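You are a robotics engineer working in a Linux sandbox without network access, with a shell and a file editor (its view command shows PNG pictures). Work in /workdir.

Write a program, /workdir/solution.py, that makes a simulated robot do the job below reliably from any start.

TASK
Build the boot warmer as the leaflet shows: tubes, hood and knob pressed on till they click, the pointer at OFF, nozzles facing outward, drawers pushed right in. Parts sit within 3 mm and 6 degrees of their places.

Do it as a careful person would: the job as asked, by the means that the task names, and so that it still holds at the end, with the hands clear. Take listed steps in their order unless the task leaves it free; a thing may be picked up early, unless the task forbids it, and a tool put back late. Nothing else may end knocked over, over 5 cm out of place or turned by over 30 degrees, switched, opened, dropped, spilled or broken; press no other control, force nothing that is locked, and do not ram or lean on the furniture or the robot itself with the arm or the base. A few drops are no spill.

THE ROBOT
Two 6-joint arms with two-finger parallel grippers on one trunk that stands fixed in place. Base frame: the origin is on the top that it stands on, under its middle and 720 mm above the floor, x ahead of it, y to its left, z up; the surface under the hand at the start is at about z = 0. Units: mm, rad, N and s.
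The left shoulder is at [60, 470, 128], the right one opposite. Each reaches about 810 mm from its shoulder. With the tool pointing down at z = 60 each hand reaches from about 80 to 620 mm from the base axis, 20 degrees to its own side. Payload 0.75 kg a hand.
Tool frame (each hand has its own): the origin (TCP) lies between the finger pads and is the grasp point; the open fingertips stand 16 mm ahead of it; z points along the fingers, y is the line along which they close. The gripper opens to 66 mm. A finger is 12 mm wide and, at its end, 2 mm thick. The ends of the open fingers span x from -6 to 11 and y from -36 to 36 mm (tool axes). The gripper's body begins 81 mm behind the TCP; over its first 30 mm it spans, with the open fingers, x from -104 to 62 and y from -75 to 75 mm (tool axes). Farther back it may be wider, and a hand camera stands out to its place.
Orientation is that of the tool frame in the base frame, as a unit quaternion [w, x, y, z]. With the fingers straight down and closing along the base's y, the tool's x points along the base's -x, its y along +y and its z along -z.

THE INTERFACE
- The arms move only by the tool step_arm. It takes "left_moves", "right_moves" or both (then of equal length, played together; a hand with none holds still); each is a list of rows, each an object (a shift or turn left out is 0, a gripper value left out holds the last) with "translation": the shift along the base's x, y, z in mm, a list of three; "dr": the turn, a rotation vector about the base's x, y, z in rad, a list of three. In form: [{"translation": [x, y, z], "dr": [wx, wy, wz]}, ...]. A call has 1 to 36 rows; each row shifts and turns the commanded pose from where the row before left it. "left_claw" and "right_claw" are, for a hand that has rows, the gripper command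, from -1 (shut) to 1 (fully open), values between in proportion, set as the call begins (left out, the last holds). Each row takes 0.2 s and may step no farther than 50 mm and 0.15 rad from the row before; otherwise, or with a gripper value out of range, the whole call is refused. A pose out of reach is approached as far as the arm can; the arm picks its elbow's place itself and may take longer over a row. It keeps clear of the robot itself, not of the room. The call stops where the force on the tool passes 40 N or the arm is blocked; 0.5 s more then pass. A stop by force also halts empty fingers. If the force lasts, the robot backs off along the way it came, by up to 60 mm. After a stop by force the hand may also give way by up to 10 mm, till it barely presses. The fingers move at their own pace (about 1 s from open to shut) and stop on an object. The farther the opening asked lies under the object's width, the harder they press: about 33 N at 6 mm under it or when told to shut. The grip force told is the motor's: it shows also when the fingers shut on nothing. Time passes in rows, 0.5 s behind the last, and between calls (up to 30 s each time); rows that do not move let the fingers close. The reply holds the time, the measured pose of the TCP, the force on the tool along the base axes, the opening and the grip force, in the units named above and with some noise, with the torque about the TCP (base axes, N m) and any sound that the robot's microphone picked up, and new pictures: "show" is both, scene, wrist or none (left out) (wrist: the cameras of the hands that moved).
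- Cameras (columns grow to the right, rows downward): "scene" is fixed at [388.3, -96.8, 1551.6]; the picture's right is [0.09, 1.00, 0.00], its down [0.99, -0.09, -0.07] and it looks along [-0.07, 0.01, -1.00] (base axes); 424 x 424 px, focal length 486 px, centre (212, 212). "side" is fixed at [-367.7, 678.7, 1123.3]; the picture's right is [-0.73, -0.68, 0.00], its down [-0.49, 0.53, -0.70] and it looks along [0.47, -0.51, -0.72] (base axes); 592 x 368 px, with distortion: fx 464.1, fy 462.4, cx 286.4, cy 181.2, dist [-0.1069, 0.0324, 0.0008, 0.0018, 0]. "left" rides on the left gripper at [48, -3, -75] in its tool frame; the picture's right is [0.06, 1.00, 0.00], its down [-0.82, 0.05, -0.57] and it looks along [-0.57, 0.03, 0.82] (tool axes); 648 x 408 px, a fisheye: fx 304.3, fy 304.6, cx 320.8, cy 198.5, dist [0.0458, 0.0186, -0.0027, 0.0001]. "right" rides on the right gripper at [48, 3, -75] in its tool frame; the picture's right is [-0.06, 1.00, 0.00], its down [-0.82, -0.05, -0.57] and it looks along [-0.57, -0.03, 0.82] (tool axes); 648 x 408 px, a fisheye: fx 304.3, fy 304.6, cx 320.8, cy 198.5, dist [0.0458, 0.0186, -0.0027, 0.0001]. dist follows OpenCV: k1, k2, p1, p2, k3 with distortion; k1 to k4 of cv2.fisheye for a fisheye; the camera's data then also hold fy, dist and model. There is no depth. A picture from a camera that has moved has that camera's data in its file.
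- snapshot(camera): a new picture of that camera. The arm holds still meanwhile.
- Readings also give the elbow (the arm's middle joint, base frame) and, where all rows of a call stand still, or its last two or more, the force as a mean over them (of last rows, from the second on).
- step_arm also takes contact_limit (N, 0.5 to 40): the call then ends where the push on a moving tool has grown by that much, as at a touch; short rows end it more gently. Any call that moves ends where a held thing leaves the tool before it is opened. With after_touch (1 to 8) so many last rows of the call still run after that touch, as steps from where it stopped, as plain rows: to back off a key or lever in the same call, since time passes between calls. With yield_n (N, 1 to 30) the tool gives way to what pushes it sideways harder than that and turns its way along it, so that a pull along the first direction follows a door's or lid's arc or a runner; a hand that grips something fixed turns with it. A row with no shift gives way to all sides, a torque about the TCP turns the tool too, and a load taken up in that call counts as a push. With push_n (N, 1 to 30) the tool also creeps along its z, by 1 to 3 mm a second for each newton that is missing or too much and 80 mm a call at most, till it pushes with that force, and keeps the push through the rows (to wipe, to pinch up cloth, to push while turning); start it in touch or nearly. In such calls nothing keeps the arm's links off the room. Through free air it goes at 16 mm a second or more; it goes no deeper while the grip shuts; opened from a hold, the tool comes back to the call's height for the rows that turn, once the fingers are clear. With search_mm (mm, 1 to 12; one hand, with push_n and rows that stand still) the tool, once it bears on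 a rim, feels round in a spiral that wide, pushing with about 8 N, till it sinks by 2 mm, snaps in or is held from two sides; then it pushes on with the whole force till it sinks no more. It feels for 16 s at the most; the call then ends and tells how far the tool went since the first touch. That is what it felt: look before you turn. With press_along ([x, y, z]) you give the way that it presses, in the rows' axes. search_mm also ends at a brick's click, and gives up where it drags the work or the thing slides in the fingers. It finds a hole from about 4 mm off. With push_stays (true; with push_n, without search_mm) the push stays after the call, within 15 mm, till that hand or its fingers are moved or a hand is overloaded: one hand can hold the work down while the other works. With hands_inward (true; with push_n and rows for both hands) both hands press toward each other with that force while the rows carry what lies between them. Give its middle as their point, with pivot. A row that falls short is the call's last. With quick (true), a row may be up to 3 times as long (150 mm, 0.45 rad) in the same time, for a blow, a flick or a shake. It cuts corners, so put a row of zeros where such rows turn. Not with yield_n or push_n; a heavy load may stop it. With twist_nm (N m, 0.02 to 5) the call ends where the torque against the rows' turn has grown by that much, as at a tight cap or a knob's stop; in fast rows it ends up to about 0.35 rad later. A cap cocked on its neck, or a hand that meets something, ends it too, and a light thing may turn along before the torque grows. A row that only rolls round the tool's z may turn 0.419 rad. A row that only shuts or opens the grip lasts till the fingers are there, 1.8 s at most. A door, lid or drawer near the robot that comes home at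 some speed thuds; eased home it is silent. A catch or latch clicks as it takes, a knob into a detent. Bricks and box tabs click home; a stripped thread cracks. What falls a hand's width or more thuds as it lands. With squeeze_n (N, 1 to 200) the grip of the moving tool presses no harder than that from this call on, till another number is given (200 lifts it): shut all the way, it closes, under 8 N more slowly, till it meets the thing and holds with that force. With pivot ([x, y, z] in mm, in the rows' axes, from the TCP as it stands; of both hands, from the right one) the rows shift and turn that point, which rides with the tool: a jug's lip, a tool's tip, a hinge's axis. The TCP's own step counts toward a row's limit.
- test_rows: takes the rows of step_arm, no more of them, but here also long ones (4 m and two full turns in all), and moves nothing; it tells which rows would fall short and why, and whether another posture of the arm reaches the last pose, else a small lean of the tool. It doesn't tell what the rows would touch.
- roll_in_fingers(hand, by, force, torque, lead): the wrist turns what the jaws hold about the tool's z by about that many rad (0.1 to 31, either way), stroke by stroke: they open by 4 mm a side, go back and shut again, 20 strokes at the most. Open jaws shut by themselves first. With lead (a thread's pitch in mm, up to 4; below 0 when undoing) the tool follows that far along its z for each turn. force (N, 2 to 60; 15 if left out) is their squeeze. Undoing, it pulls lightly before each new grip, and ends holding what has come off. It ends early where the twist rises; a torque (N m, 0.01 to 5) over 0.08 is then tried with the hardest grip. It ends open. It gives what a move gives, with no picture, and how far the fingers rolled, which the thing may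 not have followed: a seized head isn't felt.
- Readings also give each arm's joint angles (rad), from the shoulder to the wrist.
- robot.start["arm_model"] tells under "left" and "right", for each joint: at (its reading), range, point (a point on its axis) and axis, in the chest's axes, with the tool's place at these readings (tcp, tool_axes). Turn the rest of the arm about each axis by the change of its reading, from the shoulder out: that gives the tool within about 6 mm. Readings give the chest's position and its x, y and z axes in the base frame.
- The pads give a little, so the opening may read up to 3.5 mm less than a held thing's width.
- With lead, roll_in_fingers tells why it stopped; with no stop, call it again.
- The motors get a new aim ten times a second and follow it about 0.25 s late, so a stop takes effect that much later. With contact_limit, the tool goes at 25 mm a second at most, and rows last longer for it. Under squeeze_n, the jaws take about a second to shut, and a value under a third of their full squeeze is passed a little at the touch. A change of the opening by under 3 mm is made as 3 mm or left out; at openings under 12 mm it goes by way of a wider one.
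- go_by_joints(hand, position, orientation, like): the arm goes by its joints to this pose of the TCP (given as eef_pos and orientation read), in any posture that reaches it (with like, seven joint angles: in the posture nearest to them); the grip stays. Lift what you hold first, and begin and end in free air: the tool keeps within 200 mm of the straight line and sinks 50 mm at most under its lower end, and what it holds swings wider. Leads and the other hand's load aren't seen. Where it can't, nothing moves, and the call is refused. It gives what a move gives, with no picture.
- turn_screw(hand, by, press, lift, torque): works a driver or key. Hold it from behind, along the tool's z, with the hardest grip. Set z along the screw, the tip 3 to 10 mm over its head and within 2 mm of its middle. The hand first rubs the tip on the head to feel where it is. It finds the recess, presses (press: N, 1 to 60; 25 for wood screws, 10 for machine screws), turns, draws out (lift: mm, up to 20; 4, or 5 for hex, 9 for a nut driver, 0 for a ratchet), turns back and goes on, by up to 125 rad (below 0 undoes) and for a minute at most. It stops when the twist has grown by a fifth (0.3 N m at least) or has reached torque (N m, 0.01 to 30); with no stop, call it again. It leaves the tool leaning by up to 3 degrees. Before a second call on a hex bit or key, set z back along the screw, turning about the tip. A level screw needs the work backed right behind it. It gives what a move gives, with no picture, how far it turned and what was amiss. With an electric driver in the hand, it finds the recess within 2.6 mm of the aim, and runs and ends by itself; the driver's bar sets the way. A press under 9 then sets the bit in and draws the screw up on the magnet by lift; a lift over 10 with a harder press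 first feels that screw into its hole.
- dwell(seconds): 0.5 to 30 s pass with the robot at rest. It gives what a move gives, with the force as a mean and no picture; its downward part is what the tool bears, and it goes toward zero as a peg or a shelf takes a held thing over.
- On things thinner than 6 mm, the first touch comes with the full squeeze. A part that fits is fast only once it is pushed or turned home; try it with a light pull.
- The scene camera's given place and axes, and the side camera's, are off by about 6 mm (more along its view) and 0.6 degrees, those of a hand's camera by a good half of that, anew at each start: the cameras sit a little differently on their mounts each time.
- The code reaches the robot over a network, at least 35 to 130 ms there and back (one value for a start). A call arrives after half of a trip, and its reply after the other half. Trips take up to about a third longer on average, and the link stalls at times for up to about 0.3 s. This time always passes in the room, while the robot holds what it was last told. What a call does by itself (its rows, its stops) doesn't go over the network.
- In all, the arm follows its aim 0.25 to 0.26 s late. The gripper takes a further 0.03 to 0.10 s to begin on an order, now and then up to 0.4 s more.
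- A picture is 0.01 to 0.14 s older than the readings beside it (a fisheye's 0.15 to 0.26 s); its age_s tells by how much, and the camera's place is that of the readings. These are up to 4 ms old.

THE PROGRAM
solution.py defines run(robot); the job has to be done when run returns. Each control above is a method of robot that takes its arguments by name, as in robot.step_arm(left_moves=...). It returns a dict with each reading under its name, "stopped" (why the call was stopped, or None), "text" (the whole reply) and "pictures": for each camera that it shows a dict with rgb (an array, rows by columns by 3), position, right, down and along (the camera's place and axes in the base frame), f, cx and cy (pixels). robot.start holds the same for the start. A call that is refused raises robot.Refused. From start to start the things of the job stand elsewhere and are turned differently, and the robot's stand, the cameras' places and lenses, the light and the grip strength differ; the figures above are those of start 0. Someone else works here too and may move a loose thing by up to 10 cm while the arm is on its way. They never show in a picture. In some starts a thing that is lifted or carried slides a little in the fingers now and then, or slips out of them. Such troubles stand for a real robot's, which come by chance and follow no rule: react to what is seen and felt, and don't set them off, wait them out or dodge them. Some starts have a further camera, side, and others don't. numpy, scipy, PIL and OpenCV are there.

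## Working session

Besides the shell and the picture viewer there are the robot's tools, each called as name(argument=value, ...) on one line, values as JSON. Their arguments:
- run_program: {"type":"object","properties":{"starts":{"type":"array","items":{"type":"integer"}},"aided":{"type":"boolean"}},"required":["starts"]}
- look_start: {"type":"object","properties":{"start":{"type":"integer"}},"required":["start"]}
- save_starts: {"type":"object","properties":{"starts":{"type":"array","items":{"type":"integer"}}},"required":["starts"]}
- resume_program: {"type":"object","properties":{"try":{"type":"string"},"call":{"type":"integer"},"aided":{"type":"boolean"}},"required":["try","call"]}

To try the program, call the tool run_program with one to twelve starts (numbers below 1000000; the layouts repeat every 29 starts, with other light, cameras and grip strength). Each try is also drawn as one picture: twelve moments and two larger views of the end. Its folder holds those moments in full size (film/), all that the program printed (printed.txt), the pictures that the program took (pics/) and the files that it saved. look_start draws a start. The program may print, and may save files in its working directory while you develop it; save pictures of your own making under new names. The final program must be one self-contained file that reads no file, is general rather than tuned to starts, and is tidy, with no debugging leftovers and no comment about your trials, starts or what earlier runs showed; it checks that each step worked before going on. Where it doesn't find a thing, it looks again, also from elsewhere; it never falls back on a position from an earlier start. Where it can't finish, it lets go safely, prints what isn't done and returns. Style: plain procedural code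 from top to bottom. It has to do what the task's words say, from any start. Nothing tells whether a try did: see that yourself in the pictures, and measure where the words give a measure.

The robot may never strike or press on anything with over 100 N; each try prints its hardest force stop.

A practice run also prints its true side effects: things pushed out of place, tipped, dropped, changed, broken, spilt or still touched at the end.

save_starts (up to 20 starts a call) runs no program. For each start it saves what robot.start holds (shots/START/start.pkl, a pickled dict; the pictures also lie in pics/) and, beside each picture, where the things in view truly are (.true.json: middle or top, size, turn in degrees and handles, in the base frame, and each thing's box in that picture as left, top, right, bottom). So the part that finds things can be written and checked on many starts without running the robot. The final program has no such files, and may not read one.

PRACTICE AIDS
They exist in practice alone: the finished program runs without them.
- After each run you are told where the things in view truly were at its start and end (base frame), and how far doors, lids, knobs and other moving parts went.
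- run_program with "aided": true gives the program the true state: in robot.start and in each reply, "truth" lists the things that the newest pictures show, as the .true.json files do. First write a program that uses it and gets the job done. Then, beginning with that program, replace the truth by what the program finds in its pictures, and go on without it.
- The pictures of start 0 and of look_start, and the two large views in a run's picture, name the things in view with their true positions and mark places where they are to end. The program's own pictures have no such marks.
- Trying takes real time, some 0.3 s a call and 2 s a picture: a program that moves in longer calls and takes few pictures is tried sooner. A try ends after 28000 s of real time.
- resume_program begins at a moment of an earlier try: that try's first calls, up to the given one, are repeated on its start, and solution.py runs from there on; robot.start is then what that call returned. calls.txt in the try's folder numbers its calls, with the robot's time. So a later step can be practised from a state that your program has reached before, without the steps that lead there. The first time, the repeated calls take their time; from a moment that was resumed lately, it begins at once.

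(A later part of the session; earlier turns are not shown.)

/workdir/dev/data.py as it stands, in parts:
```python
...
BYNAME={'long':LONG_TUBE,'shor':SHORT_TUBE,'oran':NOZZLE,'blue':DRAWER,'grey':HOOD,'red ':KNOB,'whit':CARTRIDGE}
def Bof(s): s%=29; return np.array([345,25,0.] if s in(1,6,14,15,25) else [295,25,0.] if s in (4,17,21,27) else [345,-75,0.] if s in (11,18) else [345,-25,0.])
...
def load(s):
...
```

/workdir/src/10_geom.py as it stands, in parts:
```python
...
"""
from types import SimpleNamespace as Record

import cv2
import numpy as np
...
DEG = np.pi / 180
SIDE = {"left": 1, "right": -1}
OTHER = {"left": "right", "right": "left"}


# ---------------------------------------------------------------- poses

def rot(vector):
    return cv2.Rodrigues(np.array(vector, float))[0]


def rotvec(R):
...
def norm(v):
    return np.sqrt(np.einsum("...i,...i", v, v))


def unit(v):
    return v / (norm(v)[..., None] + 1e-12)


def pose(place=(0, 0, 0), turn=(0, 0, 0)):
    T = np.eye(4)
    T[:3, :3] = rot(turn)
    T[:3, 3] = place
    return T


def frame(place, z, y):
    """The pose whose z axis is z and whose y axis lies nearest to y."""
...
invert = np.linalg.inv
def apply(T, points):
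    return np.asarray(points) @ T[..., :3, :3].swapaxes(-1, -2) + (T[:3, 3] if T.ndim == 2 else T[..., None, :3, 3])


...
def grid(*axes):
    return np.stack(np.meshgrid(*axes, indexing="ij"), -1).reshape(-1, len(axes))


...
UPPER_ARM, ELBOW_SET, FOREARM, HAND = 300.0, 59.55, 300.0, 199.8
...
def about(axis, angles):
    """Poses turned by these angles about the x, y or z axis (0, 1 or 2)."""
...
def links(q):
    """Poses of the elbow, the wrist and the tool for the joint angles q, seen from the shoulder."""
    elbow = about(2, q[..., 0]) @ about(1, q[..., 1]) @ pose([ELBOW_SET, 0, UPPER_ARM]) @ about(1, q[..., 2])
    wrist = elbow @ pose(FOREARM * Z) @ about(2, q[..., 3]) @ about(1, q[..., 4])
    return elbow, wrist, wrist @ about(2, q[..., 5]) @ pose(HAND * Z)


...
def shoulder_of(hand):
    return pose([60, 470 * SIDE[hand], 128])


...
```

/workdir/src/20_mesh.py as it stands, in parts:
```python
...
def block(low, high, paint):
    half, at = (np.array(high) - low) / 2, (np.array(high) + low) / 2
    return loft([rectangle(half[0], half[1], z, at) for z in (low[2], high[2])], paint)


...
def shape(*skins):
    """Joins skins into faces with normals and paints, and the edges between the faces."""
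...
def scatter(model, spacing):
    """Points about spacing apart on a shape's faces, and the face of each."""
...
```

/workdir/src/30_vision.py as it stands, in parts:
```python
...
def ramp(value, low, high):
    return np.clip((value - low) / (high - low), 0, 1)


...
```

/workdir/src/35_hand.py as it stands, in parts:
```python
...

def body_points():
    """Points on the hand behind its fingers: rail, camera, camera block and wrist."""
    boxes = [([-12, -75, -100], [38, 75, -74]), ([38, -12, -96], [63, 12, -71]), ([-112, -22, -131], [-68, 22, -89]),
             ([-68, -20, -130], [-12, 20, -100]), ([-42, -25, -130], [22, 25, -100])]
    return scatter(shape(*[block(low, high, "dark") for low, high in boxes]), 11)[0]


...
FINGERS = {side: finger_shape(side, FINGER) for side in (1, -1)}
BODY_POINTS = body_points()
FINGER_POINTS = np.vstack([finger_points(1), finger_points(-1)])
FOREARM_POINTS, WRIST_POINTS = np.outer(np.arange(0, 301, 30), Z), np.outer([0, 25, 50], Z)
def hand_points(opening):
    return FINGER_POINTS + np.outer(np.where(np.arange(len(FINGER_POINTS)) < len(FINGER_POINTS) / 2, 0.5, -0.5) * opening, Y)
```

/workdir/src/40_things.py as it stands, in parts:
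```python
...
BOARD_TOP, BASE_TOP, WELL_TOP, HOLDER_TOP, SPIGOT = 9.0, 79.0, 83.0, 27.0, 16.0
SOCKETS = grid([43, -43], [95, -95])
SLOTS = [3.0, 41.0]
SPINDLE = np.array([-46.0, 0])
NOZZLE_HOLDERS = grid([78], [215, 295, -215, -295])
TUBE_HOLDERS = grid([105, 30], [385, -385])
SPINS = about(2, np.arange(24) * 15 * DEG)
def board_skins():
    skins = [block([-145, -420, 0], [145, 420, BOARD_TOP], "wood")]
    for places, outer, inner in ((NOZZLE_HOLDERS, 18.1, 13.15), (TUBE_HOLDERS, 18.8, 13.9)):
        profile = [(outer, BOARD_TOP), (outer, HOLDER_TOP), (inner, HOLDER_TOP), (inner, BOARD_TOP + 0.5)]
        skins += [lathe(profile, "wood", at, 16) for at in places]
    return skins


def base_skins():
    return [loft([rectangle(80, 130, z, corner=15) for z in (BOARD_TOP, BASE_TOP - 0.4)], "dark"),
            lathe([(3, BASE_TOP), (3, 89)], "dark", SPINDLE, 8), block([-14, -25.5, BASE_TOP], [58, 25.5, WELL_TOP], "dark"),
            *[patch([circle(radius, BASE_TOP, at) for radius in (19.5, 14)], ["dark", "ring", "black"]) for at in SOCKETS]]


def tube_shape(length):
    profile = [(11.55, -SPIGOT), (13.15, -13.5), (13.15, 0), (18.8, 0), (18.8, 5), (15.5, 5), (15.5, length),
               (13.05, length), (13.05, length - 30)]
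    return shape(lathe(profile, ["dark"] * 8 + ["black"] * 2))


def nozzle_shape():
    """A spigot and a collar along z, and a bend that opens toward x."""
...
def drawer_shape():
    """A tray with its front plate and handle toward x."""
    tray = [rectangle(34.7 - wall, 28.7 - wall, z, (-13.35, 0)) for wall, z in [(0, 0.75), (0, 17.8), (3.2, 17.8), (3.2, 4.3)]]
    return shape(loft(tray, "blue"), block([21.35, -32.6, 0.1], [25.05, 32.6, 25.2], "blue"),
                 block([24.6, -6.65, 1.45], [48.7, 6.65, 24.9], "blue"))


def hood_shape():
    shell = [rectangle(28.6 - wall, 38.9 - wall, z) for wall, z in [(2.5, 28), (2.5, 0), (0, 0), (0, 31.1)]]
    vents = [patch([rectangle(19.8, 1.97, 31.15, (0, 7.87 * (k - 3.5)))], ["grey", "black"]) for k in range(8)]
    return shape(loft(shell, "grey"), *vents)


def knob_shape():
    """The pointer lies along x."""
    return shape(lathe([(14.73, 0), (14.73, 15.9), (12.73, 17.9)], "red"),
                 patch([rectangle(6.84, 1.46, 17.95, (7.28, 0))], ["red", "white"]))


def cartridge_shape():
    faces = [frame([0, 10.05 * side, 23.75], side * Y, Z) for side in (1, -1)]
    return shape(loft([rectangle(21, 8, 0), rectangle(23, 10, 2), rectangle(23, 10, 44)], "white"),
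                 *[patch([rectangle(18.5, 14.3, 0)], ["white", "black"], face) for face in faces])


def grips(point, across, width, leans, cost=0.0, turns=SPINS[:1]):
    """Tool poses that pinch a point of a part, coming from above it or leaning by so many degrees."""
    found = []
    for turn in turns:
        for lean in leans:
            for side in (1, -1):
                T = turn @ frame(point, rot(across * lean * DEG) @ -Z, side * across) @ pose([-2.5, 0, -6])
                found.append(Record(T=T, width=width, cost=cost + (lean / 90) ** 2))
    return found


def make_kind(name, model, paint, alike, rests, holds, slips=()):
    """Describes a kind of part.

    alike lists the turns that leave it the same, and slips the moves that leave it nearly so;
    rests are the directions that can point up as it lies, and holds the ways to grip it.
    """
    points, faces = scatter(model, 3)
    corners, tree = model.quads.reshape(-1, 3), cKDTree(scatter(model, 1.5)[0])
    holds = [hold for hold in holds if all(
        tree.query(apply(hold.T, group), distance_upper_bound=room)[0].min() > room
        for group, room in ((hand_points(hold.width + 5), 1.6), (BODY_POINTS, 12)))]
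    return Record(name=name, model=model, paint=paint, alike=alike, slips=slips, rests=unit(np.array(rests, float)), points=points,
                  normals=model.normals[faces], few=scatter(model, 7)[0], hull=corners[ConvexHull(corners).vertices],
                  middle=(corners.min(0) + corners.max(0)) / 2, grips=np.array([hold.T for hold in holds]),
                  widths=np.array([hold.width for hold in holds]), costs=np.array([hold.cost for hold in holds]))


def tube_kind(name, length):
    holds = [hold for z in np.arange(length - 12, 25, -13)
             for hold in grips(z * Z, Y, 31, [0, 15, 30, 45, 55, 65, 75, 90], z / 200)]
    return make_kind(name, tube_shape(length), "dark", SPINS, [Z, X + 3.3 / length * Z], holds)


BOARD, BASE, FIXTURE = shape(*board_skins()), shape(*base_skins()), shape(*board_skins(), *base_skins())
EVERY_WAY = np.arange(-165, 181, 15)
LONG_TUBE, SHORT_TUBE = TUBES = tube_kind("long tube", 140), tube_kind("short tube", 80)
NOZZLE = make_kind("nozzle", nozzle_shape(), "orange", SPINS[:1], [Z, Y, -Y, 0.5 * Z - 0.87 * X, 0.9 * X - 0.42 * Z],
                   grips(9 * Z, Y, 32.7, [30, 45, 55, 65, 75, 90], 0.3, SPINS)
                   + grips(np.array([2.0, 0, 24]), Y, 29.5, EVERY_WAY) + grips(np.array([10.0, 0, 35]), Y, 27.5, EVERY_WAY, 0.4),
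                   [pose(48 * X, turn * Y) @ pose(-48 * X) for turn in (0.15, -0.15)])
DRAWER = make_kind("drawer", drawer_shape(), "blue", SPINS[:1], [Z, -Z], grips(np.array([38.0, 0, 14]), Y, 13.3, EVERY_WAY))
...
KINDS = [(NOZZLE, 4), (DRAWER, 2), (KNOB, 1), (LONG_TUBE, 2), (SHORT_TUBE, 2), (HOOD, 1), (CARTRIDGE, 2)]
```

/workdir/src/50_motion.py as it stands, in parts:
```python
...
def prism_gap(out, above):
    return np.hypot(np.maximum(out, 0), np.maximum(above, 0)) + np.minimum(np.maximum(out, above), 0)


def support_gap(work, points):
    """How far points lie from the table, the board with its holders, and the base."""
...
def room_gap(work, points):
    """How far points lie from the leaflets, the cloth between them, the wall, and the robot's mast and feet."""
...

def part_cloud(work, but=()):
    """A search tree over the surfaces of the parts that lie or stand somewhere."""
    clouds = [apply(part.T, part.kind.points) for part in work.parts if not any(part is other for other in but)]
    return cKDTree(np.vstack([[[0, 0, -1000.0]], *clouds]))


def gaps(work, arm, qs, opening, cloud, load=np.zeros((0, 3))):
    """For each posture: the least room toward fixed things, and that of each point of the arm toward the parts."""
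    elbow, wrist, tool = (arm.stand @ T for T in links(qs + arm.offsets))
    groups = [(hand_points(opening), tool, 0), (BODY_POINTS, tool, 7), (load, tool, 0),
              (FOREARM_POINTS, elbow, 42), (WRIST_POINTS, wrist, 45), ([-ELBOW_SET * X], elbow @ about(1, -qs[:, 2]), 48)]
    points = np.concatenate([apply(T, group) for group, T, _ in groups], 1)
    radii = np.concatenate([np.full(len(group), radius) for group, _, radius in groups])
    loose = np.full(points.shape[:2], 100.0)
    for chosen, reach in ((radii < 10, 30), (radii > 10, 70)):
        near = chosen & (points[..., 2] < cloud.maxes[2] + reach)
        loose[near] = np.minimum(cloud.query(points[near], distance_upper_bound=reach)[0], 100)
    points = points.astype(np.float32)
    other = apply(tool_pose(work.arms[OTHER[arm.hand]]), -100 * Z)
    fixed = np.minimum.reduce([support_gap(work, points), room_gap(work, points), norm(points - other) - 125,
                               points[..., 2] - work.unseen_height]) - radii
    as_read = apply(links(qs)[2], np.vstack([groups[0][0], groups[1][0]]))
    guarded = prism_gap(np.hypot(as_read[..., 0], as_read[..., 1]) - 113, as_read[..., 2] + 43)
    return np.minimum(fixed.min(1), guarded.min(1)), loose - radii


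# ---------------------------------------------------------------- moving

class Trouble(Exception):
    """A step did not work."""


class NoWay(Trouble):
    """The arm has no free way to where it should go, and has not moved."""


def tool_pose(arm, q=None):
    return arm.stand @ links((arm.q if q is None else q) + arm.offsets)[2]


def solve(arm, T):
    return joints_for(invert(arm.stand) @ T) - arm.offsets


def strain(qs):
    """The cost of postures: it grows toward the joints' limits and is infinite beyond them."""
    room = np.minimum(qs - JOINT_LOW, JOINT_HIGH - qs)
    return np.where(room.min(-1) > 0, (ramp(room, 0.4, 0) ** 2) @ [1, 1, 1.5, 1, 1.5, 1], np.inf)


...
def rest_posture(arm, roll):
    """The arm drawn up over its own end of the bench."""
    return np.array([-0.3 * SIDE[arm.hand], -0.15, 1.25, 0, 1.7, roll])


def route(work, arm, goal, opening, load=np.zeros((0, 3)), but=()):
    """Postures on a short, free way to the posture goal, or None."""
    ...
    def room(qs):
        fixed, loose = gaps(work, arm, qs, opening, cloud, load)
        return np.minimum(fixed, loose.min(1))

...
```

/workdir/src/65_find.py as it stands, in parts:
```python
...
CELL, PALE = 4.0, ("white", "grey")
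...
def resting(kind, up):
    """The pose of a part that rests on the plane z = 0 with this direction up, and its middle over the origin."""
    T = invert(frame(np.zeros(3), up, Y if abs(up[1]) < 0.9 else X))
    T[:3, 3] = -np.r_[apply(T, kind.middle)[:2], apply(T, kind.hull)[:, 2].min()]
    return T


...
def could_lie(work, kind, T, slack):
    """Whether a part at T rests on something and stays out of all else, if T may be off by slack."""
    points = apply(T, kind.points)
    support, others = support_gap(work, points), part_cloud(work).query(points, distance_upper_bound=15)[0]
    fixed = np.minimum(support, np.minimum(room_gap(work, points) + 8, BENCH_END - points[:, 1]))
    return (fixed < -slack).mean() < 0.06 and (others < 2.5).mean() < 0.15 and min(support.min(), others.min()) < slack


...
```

```bash
cd /workdir; cat tmp/o1.txt; python3 - <<'EOF'
import re
p='/workdir/src/50_motion.py'; s=open(p).read()
a=s.index('def part_cloud'); b=s.index('# ---------------------------------------------------------------- moving')
s=s[:a]+'''def part_cloud(work, but=()):
    """A search tree over the surfaces of the parts that lie or stand somewhere, with each point's normal and part."""
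    parts = [part for part in work.parts if part not in but]
    tree = cKDTree(np.vstack([[[0, 0, -1000.0]], *[apply(part.T, part.kind.points) for part in parts]]), balanced_tree=False)
    normals = np.vstack([Z, *[part.kind.normals @ part.T[:3, :3].T for part in parts]])
    owners = np.repeat(np.array([None, *parts], object), [1, *[len(part.kind.points) for part in parts]])
    return Record(tree=tree, normals=normals, owners=owners)


def nearest(cloud, points, reach):
    """For each point, the distance and the number of the cloud's nearest point; 100 and 0 where none is within reach."""
    distances, numbers = np.full(points.shape[:-1], 100.0), np.zeros(points.shape[:-1], int)
    low = points[..., 2] < cloud.tree.maxes[2] + reach
    distances[low], numbers[low] = cloud.tree.query(points[low], distance_upper_bound=reach)
    return np.minimum(distances, 100), numbers % cloud.tree.n


def gaps(work, arm, qs, opening, cloud, load=np.zeros((0, 3))):
    """For each posture: the least room toward fixed things; and for each point of the arm: its room toward the nearest part, and that part."""
    elbow, wrist, tool = (arm.stand @ T for T in links(qs + arm.offsets))
    groups = [(hand_points(opening), tool, 0), (BODY_POINTS, tool, 7), (load, tool, 0),
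              (FOREARM_POINTS, elbow, 42), (WRIST_POINTS, wrist, 45), ([-ELBOW_SET * X], elbow @ about(1, -qs[:, 2]), 48)]
    points = np.concatenate([apply(T, group) for group, T, _ in groups], 1)
    radii = np.concatenate([np.full(len(group), radius) for group, _, radius in groups])
    loose, numbers = np.concatenate([nearest(cloud, points[:, radii < 10], 28), nearest(cloud, points[:, radii > 10], 70)], 2)
    points = points.astype(np.float32)
    other = apply(tool_pose(work.arms[OTHER[arm.hand]]), -100 * Z)
    fixed = np.minimum.reduce([support_gap(work, points), room_gap(work, points), norm(points - other) - 125,
                               points[..., 2] - work.unseen_height]) - radii
    as_read = apply(links(qs)[2], np.vstack([groups[0][0], groups[1][0]]))
    guarded = prism_gap(np.hypot(as_read[..., 0], as_read[..., 1]) - 113, as_read[..., 2] + 43)
    return np.minimum(fixed.min(1), guarded.min(1)), loose - radii, cloud.owners[numbers.astype(int)]


'''+s[b:]
s=s.replace("fixed, loose = gaps(work, arm, qs, opening, cloud, load)","fixed, loose, _ = gaps(work, arm, qs, opening, cloud, load)")
open(p,'w').write(s)
p='/workdir/src/60_calibrate.py'; s=open(p).read()
s=s.replace("fixed, loose = gaps(","fixed, loose, _ = gaps(")
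open(p,'w').write(s)
p='/workdir/src/65_find.py'; s=open(p).read()
s=s.replace("part_cloud(work).query(points, distance_upper_bound=15)[0]","nearest(part_cloud(work), points, 15)[0]")
open(p,'w').write(s)
p='/workdir/src/10_geom.py'; s=open(p).read()
s=s.replace('from types import SimpleNamespace as Record\n\n','')
s=s.replace('''OTHER = {"left": "right", "right": "left"}
''','''OTHER = {"left": "right", "right": "left"}


class Record:
    """A bundle of named values."""

    def __init__(self, **values):
        vars(self).update(values)
''')
open(p,'w').write(s)
EOF
grep -n "Record" dev/data.py; python3 - <<'EOF'
exec(open('/workdir/dev/lib.py').read())
for k,n in KINDS: print(k.name,len(k.grips),len(k.points),len(k.few),k.middle)
print(len(FINGER_POINTS),len(BODY_POINTS))
EOF
```

```text
16 36s good 13 min 0.58  MISS [('C', array([181., 109.,  10.]))]
18 43s good 14 min 0.58  MISS []
20 42s good 14 min 0.54  MISS []
21 42s good 13 min 0.62  MISS [('S', array([ -44., -454.,   18.]))]
22 40s good 14 min 0.53  MISS []
23 39s good 14 min 0.63  MISS []
13:    work=Record(arms=res['arms'],mast=res['mast'],parts=[],board=np.eye(4),base=np.eye(4),unseen_height=0,dice=np.random.default_rng(0)); V={}
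21:        if t['name'][:4] in BYNAME and not any(norm(t['centre']-Bof(s)-u.at)<8 for u in truth): truth.append(Record(kind=BYNAME[t['name'][:4]],at=t['centre']-Bof(s),yaw=t['yaw'],tilt=t['tilt']))
nozzle 272 1244 238 [15.49  0.   21.81]
drawer 25 2340 397 [ 0.32  0.   12.65]
knob 192 378 74 [0.   0.   8.97]
long tube 110 2534 426 [ 0.  0. 62.]
short tube 64 1734 282 [ 0.  0. 32.]
hood 144 2718 333 [ 0.    0.   15.57]
cartridge 96 840 122 [ 0.  0. 22.]
699 429
```

```bash
cd /workdir; cat > src/70_plan.py <<'EOF'


# ---------------------------------------------------------------- planning

LIFT, HOVER, CLEARING = 45 * Z, 22, 3.5


def berth(T, out, leaving=False, seat=None, holder=False):
    """A pose that a part leaves or reaches by the shift out: where it lies, a seat on the base, a holder or a flat place."""
    return Record(T=T, out=out, way=out + HOVER * unit(out) * (not leaving), leaving=leaving, seat=seat, holder=holder)


def stance(work, arm, part, place, cloud, pinned):
    """The ways of an arm to hold a part at a berth; their costs are too low until check_stance has seen them."""
    kind, tools = part.kind, place.T @ part.kind.alike[:, None] @ part.kind.grips
    qs = solve(arm, np.array([tools, tools @ pose(-30 * Z), tools @ pose(-60 * Z), pose(place.way / 2) @ tools, pose(place.way) @ tools]))
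    plain = strain(qs).max(0) + 0.3 * (1 + tools[..., 2, 2])
    plain[(np.abs(qs - qs[0]).max((0, 3)) > 0.8) | (tools[..., 2, 2] > 0.2)] = np.inf
    for hand, middle, tool in part.failures:
        if hand == arm.hand and norm(middle - apply(place.T, kind.middle)) < 25:
            plain += 2.5 * ramp(norm((tools - tool)[..., :3, :3].reshape(*plain.shape, 9)), 1.0, 0.3)
    able = plain < np.inf
    corners = apply(tools[able], BODY_CORNERS).astype(np.float32)
    clear = np.minimum(support_gap(work, corners), room_gap(work, corners)).min(1, initial=99) > 8
    plain[able] += np.where(clear, 0, np.inf)
    cost, blockers = plain.copy(), set()
    if clear.any():
        points = apply(place.T, kind.few) + np.multiply.outer([0, 0.15, 0.3, 0.5, 0.75, 1][place.leaving:], place.way)[:, None]
        distances, numbers = nearest(cloud, points, 7)
        if place.leaving:
            inside = ((points - cloud.tree.data[numbers]) * cloud.normals[numbers]).sum(-1) < -0.8 * np.maximum(distances, 3.5)
            numbers = numbers * inside
        owners = cloud.owners[numbers[numbers > 0]]
        blockers = {other for other in set(owners) if not other.seat and (owners == other).sum() > 3 * place.leaving}
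        plain += CLEARING * len(blockers) if blockers.isdisjoint(pinned) else 4 * CLEARING if place.leaving else np.inf
        cost = plain.copy()
        struck = cloud.owners[nearest(cloud, corners[clear], 6)[1]]
        cost[plain < np.inf] += [CLEARING * len(set(row) - {None} - blockers) for row in struck] if (plain < np.inf).any() else 0
    return Record(arm=arm, place=place, tools=tools, qs=qs, plain=plain, cost=cost, blockers=blockers - set(pinned), checked={})


def check_stance(work, spot, turn, grip, width, cloud, pinned):
    """Finds how tight one way of holding is, which parts stand in its way, and the fingers' best opening for it."""
    def tightness(qs, opening):
        fixed, loose, owners = gaps(work, spot.arm, qs, opening, cloud)
        cost, blockers = ramp(fixed.min(), 7, 0) ** 2 if fixed.min() > 1.5 else np.inf, set(spot.blockers)
        for other in set(owners[loose < 9]) - blockers:
            room = np.where(owners == other, loose, 100)
            price = 1.5 * ramp(room.min(), 9, 2) ** 2 + 0.15 * (room < 2.5).sum(1).max()
            if room[:, len(FINGER_POINTS):].min() < 0 or (other.seat and room.min() < 2) or price > 8:
                price = np.inf
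            if price > CLEARING and not other.seat and other not in pinned:
                price = CLEARING
                blockers.add(other)
            cost += price
        return Record(cost=cost, blockers=blockers, opening=opening)

    qs = spot.qs[:, turn, grip]
    found = carrying = tightness(qs[[0, 3, 4]], width)
    if carrying.cost < np.inf:
        found = tightness(qs[:3], min(width + 22, 66))
        if found.cost > 0.4 and width < 52:
            narrow = tightness(qs[:3], width + 13)
            narrow.cost += 0.4
            found = min(found, narrow, key=lambda found: found.cost)
        found.blockers |= carrying.blockers
    spot.cost[turn, grip] = spot.plain[turn, grip] + max(carrying.cost, found.cost)
    spot.checked[turn, grip] = found


def cheapest(work, options, clouds, pinned, limit):
    """The first leg of the cheapest option under the limit; an option is a price, a part and a pair of stances for each leg."""
    def best_grip(part, leg):
        total = part.kind.costs + leg[0].cost.min(0) + leg[1].cost.min(0)
        return total.argmin(), total.min()

    bounds = np.zeros(len(options))
    while options and bounds.min() < limit:
        chosen = bounds.argmin()
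        price, part, legs = options[chosen]
        picks = [best_grip(part, leg) for leg in legs]
        total = price + sum(cost for _, cost in picks)
        if total > bounds[chosen]:
            bounds[chosen] = total
            continue
        ways = [(spot, spot.cost[:, grip].argmin(), grip) for leg, (grip, _) in zip(legs, picks) for spot in leg]
        unchecked = [way for way in ways if way[1:] not in way[0].checked]
        if not unchecked:
            ends = [Record(place=spot.place, turn=part.kind.alike[turn], tool=spot.tools[turn, grip], **vars(spot.checked[turn, grip]))
                    for spot, turn, grip in ways[:2]]
            return Record(cost=total, part=part, arm=ways[0][0].arm, grip=ways[0][2], start=ends[0], end=ends[1])
        for spot, turn, grip in unchecked:
            check_stance(work, spot, turn, grip, part.kind.widths[grip], clouds[part], pinned)
    return None


def holder_berths(work, kind):
    places = np.vstack([TUBE_HOLDERS, NOZZLE_HOLDERS]) if kind is NOZZLE else TUBE_HOLDERS if kind in TUBES else []
    return [berth(work.board @ pose([*at, HOLDER_TOP]) @ turn, SPIGOT * Z, holder=True)
            for at in places for turn in (SPINS[::2] if kind is NOZZLE else SPINS[:1])]


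def flat_berths(work, part, cloud, keep_free):
    """Poses in which a part can rest, turned any way, at a few roomy places on the board or the table."""
    kind, reach = part.kind, norm(part.kind.hull - part.kind.middle).max()
    spots = grid(np.arange(-260, 101, 12), np.arange(-520, 521, 12), [25.0])
    over_edge = (np.abs(apply(invert(work.board), spots)[:, :2]) - [145, 420]).max(1)
    room = np.minimum.reduce([support_gap(work, spots + 2 * Z) + 1000 * (support_gap(work, spots + 2 * Z) > 17.9), room_gap(work, spots) - 20,
                              cloud.tree.query(spots)[0], cKDTree(keep_free[:, :2]).query(spots[:, :2])[0]])
    fixtures = np.vstack([apply(work.base, scatter(BASE, 15)[0])[:, :2], apply(work.board, np.c_[np.vstack([TUBE_HOLDERS, NOZZLE_HOLDERS]), np.zeros(8)])[:, :2]])
    room = np.minimum(room, cKDTree(fixtures).query(spots[:, :2])[0] - 18) - reach
    found = []
    for arm in work.arms.values():
        score = np.minimum(room, 45) - 0.15 * np.abs(norm(spots[:, :2] - arm.stand[:2, 3]) - 350)
        score[(room < 6) | (np.abs(over_edge) < reach)] = -np.inf
        for _ in range(2):
            best = score.argmax()
            if score[best] > -np.inf:
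                at = np.r_[spots[best, :2], BOARD_TOP * (over_edge[best] < 0)]
                found += [berth(pose(at) @ turn @ resting(kind, up), 0.1 * Z) for up in kind.stands for turn in SPINS[::2]]
            score[norm(spots - spots[best]) < 120] = -np.inf
    return found


def choose(work, parts, seats, pinned=(), keep_free=np.zeros((0, 3))):
    """The next leg on the cheapest way of one of the parts to one of the seats.

    If other parts stand in that way, it is the leg that clears one of them away. A part that is itself being cleared away
    for the pinned parts must go to a holder or a flat place, away from the points keep_free.
    """
    def stances(part, places):
        made = [stance(work, arm, part, place, clouds[part], pinned) for place in places for arm in work.arms.values()
                if norm(place.T[:2, 3] - arm.stand[:2, 3]) < 720]
        return [spot for spot in made if spot.cost.min() < np.inf]

    def legs(starts, ends):
        return [(a, b) for a in starts for b in ends if a.arm is b.arm]

    lanes = [apply(pose(share * seat.out) @ work.base @ seat.T, DRAWER.few) for seat in work.seats for share in (0.5, 1.3, 2)
             if seat.kind is DRAWER and not seat.part and parts[0].kind is not DRAWER]
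    keep_free = np.vstack([[[0, 0, 0.0]], keep_free, *lanes])
    clouds = {part: part_cloud(work, [part]) for part in parts}
    starts = {part: stances(part, [berth(part.T, LIFT, leaving=True)]) for part in parts}
    ends = {part: stances(part, [berth(work.base @ seat.T, work.base[:3, :3] @ seat.out, seat=seat) for seat in seats if seat.kind is part.kind])
            for part in parts}
    options = [(leg[1].place.seat.price, part, [leg]) for part in parts for leg in legs(starts[part], ends[part]) if not pinned]
    best = cheapest(work, options, clouds, pinned, 30)
    for price, flat in ((2.0, False), (4.0 if parts[0].kind in (NOZZLE, *TUBES) else 2.0, True)):
        if best and best.cost < price + 1.2:
            break
        options = []
        for part in parts:
            places = flat_berths(work, part, clouds[part], keep_free) if flat else holder_berths(work, part.kind)
            near = cKDTree(keep_free)
            for place in places:
                if starts[part] and norm(place.T[:3, 3] - part.T[:3, 3]) > 8 and near.query(apply(place.T, part.kind.few))[0].min() > 12:
                    stops = stances(part, [place])
                    for first in legs(starts[part], stops):
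                        options.append((price + 7 + work.dice.random() - place.T[2, 2], part, [first]))
                        options += [(price + last[1].place.seat.price, part, [first, last]) for last in legs(stops, ends[part])]
        best = cheapest(work, options, clouds, pinned, best.cost if best else 30) or best
    if not best:
        raise NoWay(f"no way to move a {parts[0].kind.name}")
    blockers = best.start.blockers | best.end.blockers
    if not blockers:
        return best
    hand = np.vstack([hand_points(60)[::8], BODY_POINTS[::3]])
    needed = [apply(pose(share * end.place.way) @ end.tool, hand) for end in (best.start, best.end) for share in (0, 1)]
    highest = max(blockers, key=lambda other: apply(other.T, other.kind.middle)[2])
    try:
        return choose(work, [highest], [seat for seat in work.seats if not seat.part], [*pinned, best.part], np.vstack([keep_free, *needed]))
    except NoWay:
        return choose(work, parts, seats, [*pinned, highest], keep_free)
EOF
python3 - <<'EOF'
p='/workdir/src/35_hand.py'; s=open(p).read()
s=s.replace('''def body_points():
    """Points on the hand behind its fingers: rail, camera, camera block and wrist."""
    boxes = [([-12, -75, -100], [38, 75, -74]), ([38, -12, -96], [63, 12, -71]), ([-112, -22, -131], [-68, 22, -89]),
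             ([-68, -20, -130], [-12, 20, -100]), ([-42, -25, -130], [22, 25, -100])]
    return scatter(shape(*[block(low, high, "dark") for low, high in boxes]), 11)[0]
''','''def body_shape():
    """The hand behind its fingers: rail, camera, camera block and wrist."""
    boxes = [([-12, -75, -100], [38, 75, -74]), ([38, -12, -96], [63, 12, -71]), ([-112, -22, -131], [-68, 22, -89]),
             ([-68, -20, -130], [-12, 20, -100]), ([-42, -25, -130], [22, 25, -100])]
    return shape(*[block(low, high, "dark") for low, high in boxes])
''').replace("BODY_POINTS = body_points()","BODY_POINTS, BODY_CORNERS = scatter(body_shape(), 11)[0], np.unique(body_shape().quads.reshape(-1, 3), axis=0)")
open(p,'w').write(s)
EOF
```

```text
(no output)
```

```bash
cd /workdir; cat > src/70_plan.py <<'EOF'


# ---------------------------------------------------------------- planning

LIFT, HOVER, CLEARING = 45 * Z, 22, 3.5


def berth(T, out, leaving=False, seat=None, holder=False):
    """A pose that a part leaves or reaches by the shift out: where it lies, a seat on the base, a holder or a flat place."""
    return Record(T=T, out=out, way=out + HOVER * unit(out) * (not leaving), leaving=leaving, seat=seat, holder=holder)


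def in_the_way(part, place, cloud):
    """The loose parts that lie on a part as it leaves a berth, or too near its way as it arrives."""
    points = apply(place.T, part.kind.few) + np.multiply.outer([0, 0.15, 0.3, 0.5, 0.75, 1], place.way)[:, None]
    distances, numbers = nearest(cloud, points, 7)
    if place.leaving:
        numbers *= ((points - cloud.tree.data[numbers]) * cloud.normals[numbers]).sum(-1) < -0.8 * np.maximum(distances, 3.5)
    owners = cloud.owners[numbers[numbers > 0]]
    return {other for other in set(owners) if not other.seat and (owners == other).sum() > 3 * place.leaving}


def stance(work, arm, part, place, cloud, pinned):
    """The ways of an arm to hold a part at a berth; their costs are too low until check_stance has seen them."""
    tools, blockers = place.T @ part.kind.alike[:, None] @ part.kind.grips, in_the_way(part, place, cloud)
    able = tools[..., 2, 2] < 0.2
    corners = apply(tools[able], BODY_CORNERS).astype(np.float32)
    clear = np.minimum(support_gap(work, corners), room_gap(work, corners)).min(1, initial=99) > 8
    able[able] = clear
    some, qs, plain = tools[able], np.zeros((5, *able.shape, 6)), np.full(able.shape, np.inf)
    reached = solve(arm, np.array([some, some @ pose(-30 * Z), some @ pose(-60 * Z), pose(place.way / 2) @ some, pose(place.way) @ some]))
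    cost = strain(reached).max(0) + 0.3 * (1 + some[:, 2, 2]) + CLEARING * len(blockers)
    cost[np.abs(reached - reached[0]).max((0, 2)) > 0.8] = np.inf
    if not blockers.isdisjoint(pinned):
        cost += 3 * CLEARING if place.leaving else np.inf
    for hand, middle, tool in part.failures:
        if hand == arm.hand and norm(middle - apply(place.T, part.kind.middle)) < 25:
            cost += 2.5 * ramp(norm((some - tool)[:, :3, :3].reshape(-1, 9)), 1.0, 0.3)
    qs[:, able], plain[able] = reached, cost
    cost = plain.copy()
    cost[able] += CLEARING * nearest(cloud, corners[clear], 5)[1].any(1) * (not blockers)
    return Record(arm=arm, place=place, tools=tools, qs=qs, plain=plain, cost=cost, blockers=blockers - set(pinned), checked={})


def check_stance(work, spot, turn, grip, width, cloud, pinned):
    """Finds how tight one way of holding is, which parts stand in its way, and the fingers' best opening for it."""
    def tightness(qs, opening):
        fixed, loose, owners = gaps(work, spot.arm, qs, opening, cloud)
        cost, blockers = ramp(fixed.min(), 7, 0) ** 2 if fixed.min() > 1.5 else np.inf, set(spot.blockers)
        for other in set(owners[loose < 9]) - blockers:
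            room = np.where(owners == other, loose, 100)
            price = 1.5 * ramp(room.min(), 9, 2) ** 2 + 0.15 * (room < 2.5).sum(1).max()
            if room[:, len(FINGER_POINTS):].min() < 0 or (other.seat and room.min() < 2) or price > 8:
                price = np.inf
            if price > CLEARING and not other.seat and other not in pinned:
                price = CLEARING
                blockers.add(other)
            cost += price
        return Record(cost=cost, blockers=blockers, opening=opening)

    qs = spot.qs[:, turn, grip]
    found = carrying = tightness(qs[[0, 3, 4]], width)
    if carrying.cost < np.inf:
        found = tightness(qs[:3], min(width + 22, 66))
        if found.cost > 0.4 and width < 52:
            narrow = tightness(qs[:3], width + 13)
            narrow.cost += 0.4
            found = min(found, narrow, key=lambda found: found.cost)
        found.blockers |= carrying.blockers
    spot.cost[turn, grip] = spot.plain[turn, grip] + max(carrying.cost, found.cost)
    spot.checked[turn, grip] = found


def cheapest(work, options, clouds, pinned, limit):
    """The first leg of the cheapest option under the limit; an option is a price, a part and a pair of stances for each leg."""
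    def best_grip(part, leg):
        total = part.kind.costs + leg[0].cost.min(0) + leg[1].cost.min(0)
        return total.argmin(), total.min()

    bounds = np.zeros(len(options))
    while options and bounds.min() < limit:
        chosen = bounds.argmin()
        price, part, legs = options[chosen]
        picks = [best_grip(part, leg) for leg in legs]
        total = price + sum(cost for _, cost in picks)
        if total > bounds[chosen]:
            bounds[chosen] = total
            continue
        ways = [(spot, spot.cost[:, grip].argmin(), grip) for leg, (grip, _) in zip(legs, picks) for spot in leg]
        unchecked = [way for way in ways if way[1:] not in way[0].checked]
        if not unchecked:
            start, end = (Record(place=spot.place, turn=part.kind.alike[turn], tool=spot.tools[turn, grip], **vars(spot.checked[turn, grip]))
                          for spot, turn, grip in ways[:2])
            return Record(cost=total, part=part, arm=ways[0][0].arm, grip=ways[0][2], start=start, end=end)
        spot, turn, grip = unchecked[0]
        check_stance(work, spot, turn, grip, part.kind.widths[grip], clouds[part], pinned)
    return None


def holder_berths(work, kind):
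    places = np.vstack([TUBE_HOLDERS, NOZZLE_HOLDERS]) if kind is NOZZLE else TUBE_HOLDERS if kind in TUBES else []
    return [berth(work.board @ pose([*at, HOLDER_TOP]) @ turn, SPIGOT * Z, holder=True)
            for at in places for turn in (SPINS[::2] if kind is NOZZLE else SPINS[:1])]


def flat_berths(work, part, cloud, keep_free):
    """Poses in which a part can rest, turned any way, at a few roomy places on the board or the table."""
    reach = np.ptp(part.kind.hull, axis=0).max() / 2 + 3
    spots = grid(np.arange(-260, 101, 12), np.arange(-520, 521, 12), [25.0])
    fixture = apply(work.board, FIXTURE_POINTS[FIXTURE_POINTS[:, 2] > 15])
    room = cKDTree(np.vstack([fixture, cloud.tree.data[::5], keep_free])[:, :2]).query(spots[:, :2])[0]
    room = np.minimum(room, room_gap(work, spots) - 20) - reach
    over_edge = (np.abs(apply(invert(work.board), spots)[:, :2]) - [145, 420]).max(1)
    found = []
    for arm in work.arms.values():
        score = np.minimum(room, 45) - 0.15 * np.abs(norm(spots[:, :2] - arm.stand[:2, 3]) - 350) - 0.03 * norm(spots - part.T[:3, 3])
        score[(room < 6) | (np.abs(over_edge) < reach)] = -np.inf
        for _ in range(2):
            best = score.argmax()
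            if score[best] > -np.inf:
                at = pose([*spots[best, :2], BOARD_TOP * (over_edge[best] < 0)])
                found += [berth(at @ turn @ resting(part.kind, up), 0.1 * Z) for up in part.kind.stands for turn in SPINS[::2]]
            score[norm(spots - spots[best]) < 120] = -np.inf
    return found


def choose(work, parts, seats, pinned=(), needed=()):
    """The next leg on the cheapest way of one of the parts to one of the seats.

    If other parts stand in that way, it is the leg that clears one of them away; pinned parts have to stay.
    A part that is being cleared away goes to a holder or a flat place, away from the needed points.
    """
    def stances(part, places):
        made = [stance(work, arm, part, place, clouds[part], pinned) for place in places for arm in work.arms.values()
                if norm(place.T[:2, 3] - arm.stand[:2, 3]) < 720]
        return [spot for spot in made if spot.cost.min() < np.inf]

    def legs(starts, ends):
        return [(a, b) for a in starts for b in ends if a.arm is b.arm]

    lanes = [apply(work.base @ pose(share * seat.out) @ seat.T, DRAWER.few) for seat in work.seats for share in (0.5, 1.3, 2)
             if seat.kind is DRAWER and not seat.part and parts[0].kind is not DRAWER]
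    keep_free = cKDTree(np.vstack([np.zeros(3), *needed, *lanes]))
    clouds = {part: part_cloud(work, [part]) for part in parts}
    starts = {part: stances(part, [berth(part.T, LIFT, leaving=True)]) for part in parts}
    goals = [berth(work.base @ seat.T, work.base[:3, :3] @ seat.out, seat=seat) for seat in seats]
    ends = {part: stances(part, [goal for goal in goals if goal.seat.kind is part.kind]) for part in parts}
    options = [(leg[1].place.seat.price, part, [leg]) for part in parts for leg in legs(starts[part], ends[part]) if not needed]
    best = cheapest(work, options, clouds, pinned, 30)
    for price, flat in ((2.0, False), (4.0 if parts[0].kind in (NOZZLE, *TUBES) else 2.0, True)):
        if best and best.cost < price + 1.2:
            break
        options = []
        for part in [part for part in parts if starts[part]]:
            for place in flat_berths(work, part, clouds[part], keep_free.data) if flat else holder_berths(work, part.kind):
                if norm(place.T[:3, 3] - part.T[:3, 3]) > 8 and keep_free.query(apply(place.T, part.kind.few))[0].min() > 12:
                    stops = stances(part, [place])
                    for first in legs(starts[part], stops):
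                        options.append((price + 9 + work.dice.random() - place.T[2, 2], part, [first]))
                        options += [(price + last[1].place.seat.price, part, [first, last]) for last in legs(stops, ends[part])]
        best = cheapest(work, options, clouds, pinned, best.cost if best else 30) or best
    if not best:
        raise NoWay(f"there is no way to move the {parts[0].kind.name}")
    blockers = best.start.blockers | best.end.blockers
    if not blockers:
        return best
    hand = np.vstack([hand_points(60)[::8], BODY_POINTS[::3], apply(invert(best.part.kind.grips[best.grip]), best.part.kind.few)])
    swept = [apply(pose(share * end.place.way) @ end.tool, hand) for end in (best.start, best.end) for share in (0, 1)]
    highest = max(blockers, key=lambda other: apply(other.T, other.kind.middle)[2])
    try:
        return choose(work, [highest], [seat for seat in work.seats if not seat.part], [*pinned, best.part], [*needed, *swept])
    except NoWay:
        return choose(work, parts, seats, [*pinned, highest], needed)
EOF
python3 - <<'EOF'
p='/workdir/src/40_things.py'; s=open(p).read()
a=s.index('def grips(')
s=s[:a]+'''def grips(point, across, width, leans, cost=0.0, turns=SPINS[:1]):
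    """Tool poses that pinch a point of a part, coming from above it or leaning by so many degrees."""
    found = []
    for turn in turns:
        for lean in leans:
            for side in (1, -1):
                T = turn @ frame(point, rot(across * lean * DEG) @ -Z, side * across) @ pose([-2.5, 0, -6])
                x, _, z = invert(T)[:3, 3] - [48, 0, -75]
                out_of_sight = ramp(np.arctan2(x, z), -0.12, 0.05)
                found.append(Record(T=T, width=width, cost=cost + (lean / 90) ** 2 + 2 * out_of_sight))
    return found


def make_kind(name, model, paint, alike, stands, lies, holds, slips=()):
    """Describes a kind of part.

    alike lists the turns that leave it the same, and slips the moves that leave it nearly so. stands are the directions
    that point up when it is put down safely, lies those that can point up otherwise, and holds the ways to grip it.
    """
    points, faces = scatter(model, 3)
    corners, tree = model.quads.reshape(-1, 3), cKDTree(scatter(model, 1.5)[0])
    holds = [hold for hold in holds if all(
        tree.query(apply(hold.T, group), distance_upper_bound=room)[0].min() > room
        for group, room in ((hand_points(hold.width + 5), 1.6), (BODY_POINTS, 12)))]
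    return Record(name=name, model=model, paint=paint, alike=alike, slips=slips, stands=unit(np.array(stands)),
                  rests=unit(np.array([*stands, *lies])), points=points, normals=model.normals[faces], few=scatter(model, 7)[0],
                  hull=corners[ConvexHull(corners).vertices], middle=(corners.min(0) + corners.max(0)) / 2,
                  grips=np.array([hold.T for hold in holds]), widths=np.array([hold.width for hold in holds]),
                  costs=np.array([hold.cost for hold in holds]))


def tube_kind(name, length):
    holds = [hold for z in np.arange(length - 12, 25, -13)
             for hold in grips(z * Z, Y, 31, [0, 15, 30, 45, 55, 65, 75, 90], z / 200)]
    return make_kind(name, tube_shape(length), "dark", SPINS, [X + 3.3 / length * Z], [Z], holds)


def seat(kind, place, yaw, out, price=0.0):
    """A part's place on the base, which it reaches by the shift out; of two seats, the one with the lower price comes first."""
    return Record(kind=kind, T=pose(place, yaw * DEG * Z), out=out, price=price, part=None)


def leaflet_steps():
    """The seats that each step of the leaflet fills."""
    return [[seat(DRAWER, [0, 108.65 * side, 17.2], 90 * side, 69.5 * side * Y) for side in (1, -1)],
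            [seat(CARTRIDGE, [x, 0, 59], 90, 24 * Z) for x in SLOTS],
            [seat(HOOD, [22, 0, BASE_TOP], 90, 24 * Z)],
            [seat(KNOB, [*SPINDLE, 79.5], 90, 10 * Z)],
            [seat(LONG_TUBE, [*at, BASE_TOP], 0, SPIGOT * Z) for at in SOCKETS[:2]],
            [seat(SHORT_TUBE, [*at, BASE_TOP], 0, SPIGOT * Z) for at in SOCKETS[2:]],
            [seat(NOZZLE, [x, y, BASE_TOP + (140 if x > 0 else 80)], 90 * np.sign(y), SPIGOT * Z, 0.4 * (x > 0)) for x, y in SOCKETS]]


BOARD, BASE, FIXTURE = shape(*board_skins()), shape(*base_skins()), shape(*board_skins(), *base_skins())
FIXTURE_POINTS = scatter(FIXTURE, 12)[0]
EVERY_WAY = np.arange(-165, 181, 15)
LONG_TUBE, SHORT_TUBE = TUBES = tube_kind("long tube", 140), tube_kind("short tube", 80)
NOZZLE = make_kind("nozzle", nozzle_shape(), "orange", SPINS[:1], [Y, -Y], [Z, 0.5 * Z - 0.87 * X, 0.9 * X - 0.42 * Z],
                   grips(9 * Z, Y, 32.7, [30, 45, 55, 65, 75, 90], 0.3, SPINS)
                   + grips(np.array([2.0, 0, 24]), Y, 29.5, EVERY_WAY) + grips(np.array([10.0, 0, 35]), Y, 27.5, EVERY_WAY, 0.4),
                   [pose(48 * X, turn * Y) @ pose(-48 * X) for turn in (0.15, -0.15)])
DRAWER = make_kind("drawer", drawer_shape(), "blue", SPINS[:1], [Z], [-Z], grips(np.array([38.0, 0, 14]), Y, 13.3, EVERY_WAY))
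HOOD = make_kind("hood", hood_shape(), "grey", SPINS[::12], [Z, Y], [-Z, X],
                 [hold for y in (0, 14, -14) for hold in grips(np.array([0, y, 20.0]), X, 57.2, EVERY_WAY, abs(y) / 30)],
                 [pose(7.87 * Y), pose(-7.87 * Y)])
KNOB = make_kind("knob", knob_shape(), "red", SPINS[:1], [Z], [-Z, X], grips(12.5 * Z, Y, 29.5, [0, 15, 30, 45], 0, SPINS))
CARTRIDGE = make_kind("cartridge", cartridge_shape(), "white", SPINS[::12], [Z, Y, X], [-Z],
                      grips(36 * Z, Y, 20, EVERY_WAY) + grips(36 * Z, X, 46, EVERY_WAY, 0.3), [pose(44 * Z, np.pi * Y)])
KINDS = [(NOZZLE, 4), (DRAWER, 2), (KNOB, 1), (LONG_TUBE, 2), (SHORT_TUBE, 2), (HOOD, 1), (CARTRIDGE, 2)]
'''
open(p,'w').write(s)
EOF
cat > tmp/pl1.py <<'EOF'
exec(open('/workdir/dev/data.py').read())
KN={k.name:k for k,n in KINDS}
SH={'nozzle':'N','drawer':'D','knob':'K','long tube':'L','short tube':'S','hood':'H','cartridge':'C'}
def world(s):
    B=Bof(s); work=Record(arms={},parts=[],board=np.eye(4),base=np.eye(4),unseen_height=-100,dice=np.random.default_rng(0),mast=-B)
    for h in SIDE:
        a=work.arms[h]=Record(hand=h,offsets=np.zeros(6),stand=pose(-B)@shoulder_of(h),held=None,opening=66); a.q=rest_posture(a,0)
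    P=[(KN[n],T) for n,T in pickle.load(open(f'/workdir/tmp/parts{s}.pkl','rb'))]
    tr=[t for f in glob.glob(f'/workdir/shots/{s%29}/pics/*.true.json') for t in json.load(open(f))['things'] if t['name'][:4] in BYNAME]
    for k,T in P:
        if k.paint in PALE and len([1 for kk,_ in P if kk is k])>dict(KINDS)[k] and not any(BYNAME[t['name'][:4]] is k and norm(t['centre']-B-apply(T,k.middle))<10 for t in tr): continue
        work.parts.append(Record(kind=k,T=T,seat=None,failures=[]))
    work.steps=leaflet_steps(); work.seats=[x for st in work.steps for x in st]
    return work
def lean(G): return np.degrees(np.arccos(-G[2,2]))
if __name__=='__main__':
  for s in map(int,sys.argv[1:]):
    work=world(s); line=[]; T0=time.time(); tp=0
    for seats in work.steps:
        for k in range(12):
            free=[x for x in seats if not x.part]; parts=[p for p in work.parts if p.kind is seats[0].kind and not p.seat]
            if not free or not parts: break
            t0=time.time()
            try: leg=choose(work,parts,free)
            except NoWay as e: line.append('!!NOWAY %s %s'%(SH[parts[0].kind.name],[apply(p.T,p.kind.middle).astype(int) for p in parts])); break
            dt=time.time()-t0; tp+=dt; arm,part=leg.arm,leg.part; G=part.kind.grips[leg.grip]; o=work.arms[OTHER[arm.hand]]; o.q=rest_posture(o,0); bad=''
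            q=solve(arm,leg.start.tool@pose(-60*Z))
            if route(work,arm,q,leg.start.opening) is None: bad+='!R1'
            arm.q=solve(arm,pose(LIFT)@leg.start.tool); q=solve(arm,pose(leg.end.place.way)@leg.end.tool)
            if route(work,arm,q,part.kind.widths[leg.grip],apply(invert(G),part.kind.few),[part]) is None: bad+='!R2'
            arm.q=solve(arm,leg.end.tool@pose(-60*Z)); pl=leg.end.place; part.T=pl.T@leg.end.turn
            if pl.seat: pl.seat.part,part.seat=part,pl.seat
            line.append('%s%s%s:%.1f/%.0f%s%s'%(SH[part.kind.name],arm.hand[0],'' if pl.seat else '>h' if pl.holder else '>f',leg.cost,lean(G),bad,'(%.0fs)'%dt if dt>5 else ''))
    print(s,'%.0f/%.0fs'%(tp,time.time()-T0),' '.join(line),flush=True)
EOF
export OMP_NUM_THREADS=1 OPENBLAS_NUM_THREADS=1; (timeout 280 python3 tmp/pl1.py 0 1 2 > tmp/o1.txt 2>&1 &); timeout 280 python3 tmp/pl1.py 3 4 5; sleep 20; cat tmp/o1.txt
```

```text
3 21/27s Dl:0.2/15 Dr>f:6.5/0 Nr>h:3.0/45 Dr:0.3/15 Cr:0.7/15 Cl>f:4.0/15 Cl>f:4.6/15 Cl:1.4/30 Hl:0.9/30 Kr>f:4.2/15(11s) Kr:1.8/30 Ll:0.6/30 Lr:1.3/65 Sr:0.1/0 Sl:1.4/75 Nr:0.0/0 Nl:0.0/15 Nl:2.6/60!R1 !!NOWAY N [array([ 157, -277,   18])]
4 15/22s Dr:0.2/15 Dl:0.2/15 Cr:0.7/15 !!NOWAY C [array([-177,  322,   10])] Hl>f:2.8/0 Hl:0.3/0 Kr>f:3.4/0(9s) Kr:0.7/15 Ll:0.6/30 Lr:1.6/90 Sr:0.1/0 Sl:1.5/75 Nl:1.6/75 Nl:3.1/65 !!NOWAY N [array([ 138, -267,   21]), array([ 125, -140,   30])]
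5 30/34s Dl:0.2/15 Dr>f:5.9/0 Nr>f:7.2/65 Dr:0.2/15 Cr:0.6/15 Cl>f:3.7/15 Cl>f:4.6/15 Cl:1.4/30 Hl:0.8/30 Kr>f:4.0/15(18s) Kr:0.4/0 Ll:0.7/45 Lr:2.4/75 Sr:1.1/75 Sl:1.5/90 Nr:0.0/0 Nl:0.0/15 Nl:2.3/60 Nl:3.4/65
0 14/19s Dr:0.2/15 Dl:0.2/15 Cl:0.6/15 !!NOWAY C [array([ -40, -446,   10])] Hl:0.5/30 Kr>f:3.6/15(10s) Kr:0.9/30 Lr:0.4/0 Nl>h:2.5/15 Ll:1.2/55 Sl:0.6/45 Sr:1.1/75 Nr:0.0/0 Nl:0.0/15 Nr:3.0/65 !!NOWAY N [array([ 74, 248,  24])]
1 34/39s Dl:0.1/15 Dr>f:10.2/0 Dr>f:10.3/0 Dr>f:10.5/0 Dr>f:5.9/0 Dr>f:10.2/0 Dr>f:5.9/0 Dr>f:10.4/0 Dr>f:10.4/15 Dr>f:10.4/15 Dr>f:10.4/15 Dr>f:10.4/15 Cr:0.6/15 Cl>f:4.7/0 Cl:0.8/15 Hl:0.4/15 Kr>f:3.4/0!R1(9s) Kr:0.7/15 Ll:0.6/30 Lr:0.8/55 Sl:0.8/55 Sr:1.1/55 Nl:0.0/0 Nr:0.0/15 Nl>f:15.3/90 Nl:5.0/75 !!NOWAY N [array([ -46, -251,   29])]
2 30/34s Dr:0.1/15 Cl>f:2.6/0 Dl:0.3/15 Cr:0.5/15 Cl>f:3.0/15 Cl>f:3.6/15 Cl:1.4/30 Hl:0.8/30 Kr>f:3.8/15(7s) Kr>f:3.4/30(12s) Kr:0.4/0 Lr:1.4/75 Nl>h:2.5/15 Ll:1.8/75 Sl:0.5/45 Sr:0.8/55 Nr:0.0/0 Nr:1.8/75 Nl>h:2.8/0 Nl:0.8/45 !!NOWAY N [array([164, 135,  21])]
```

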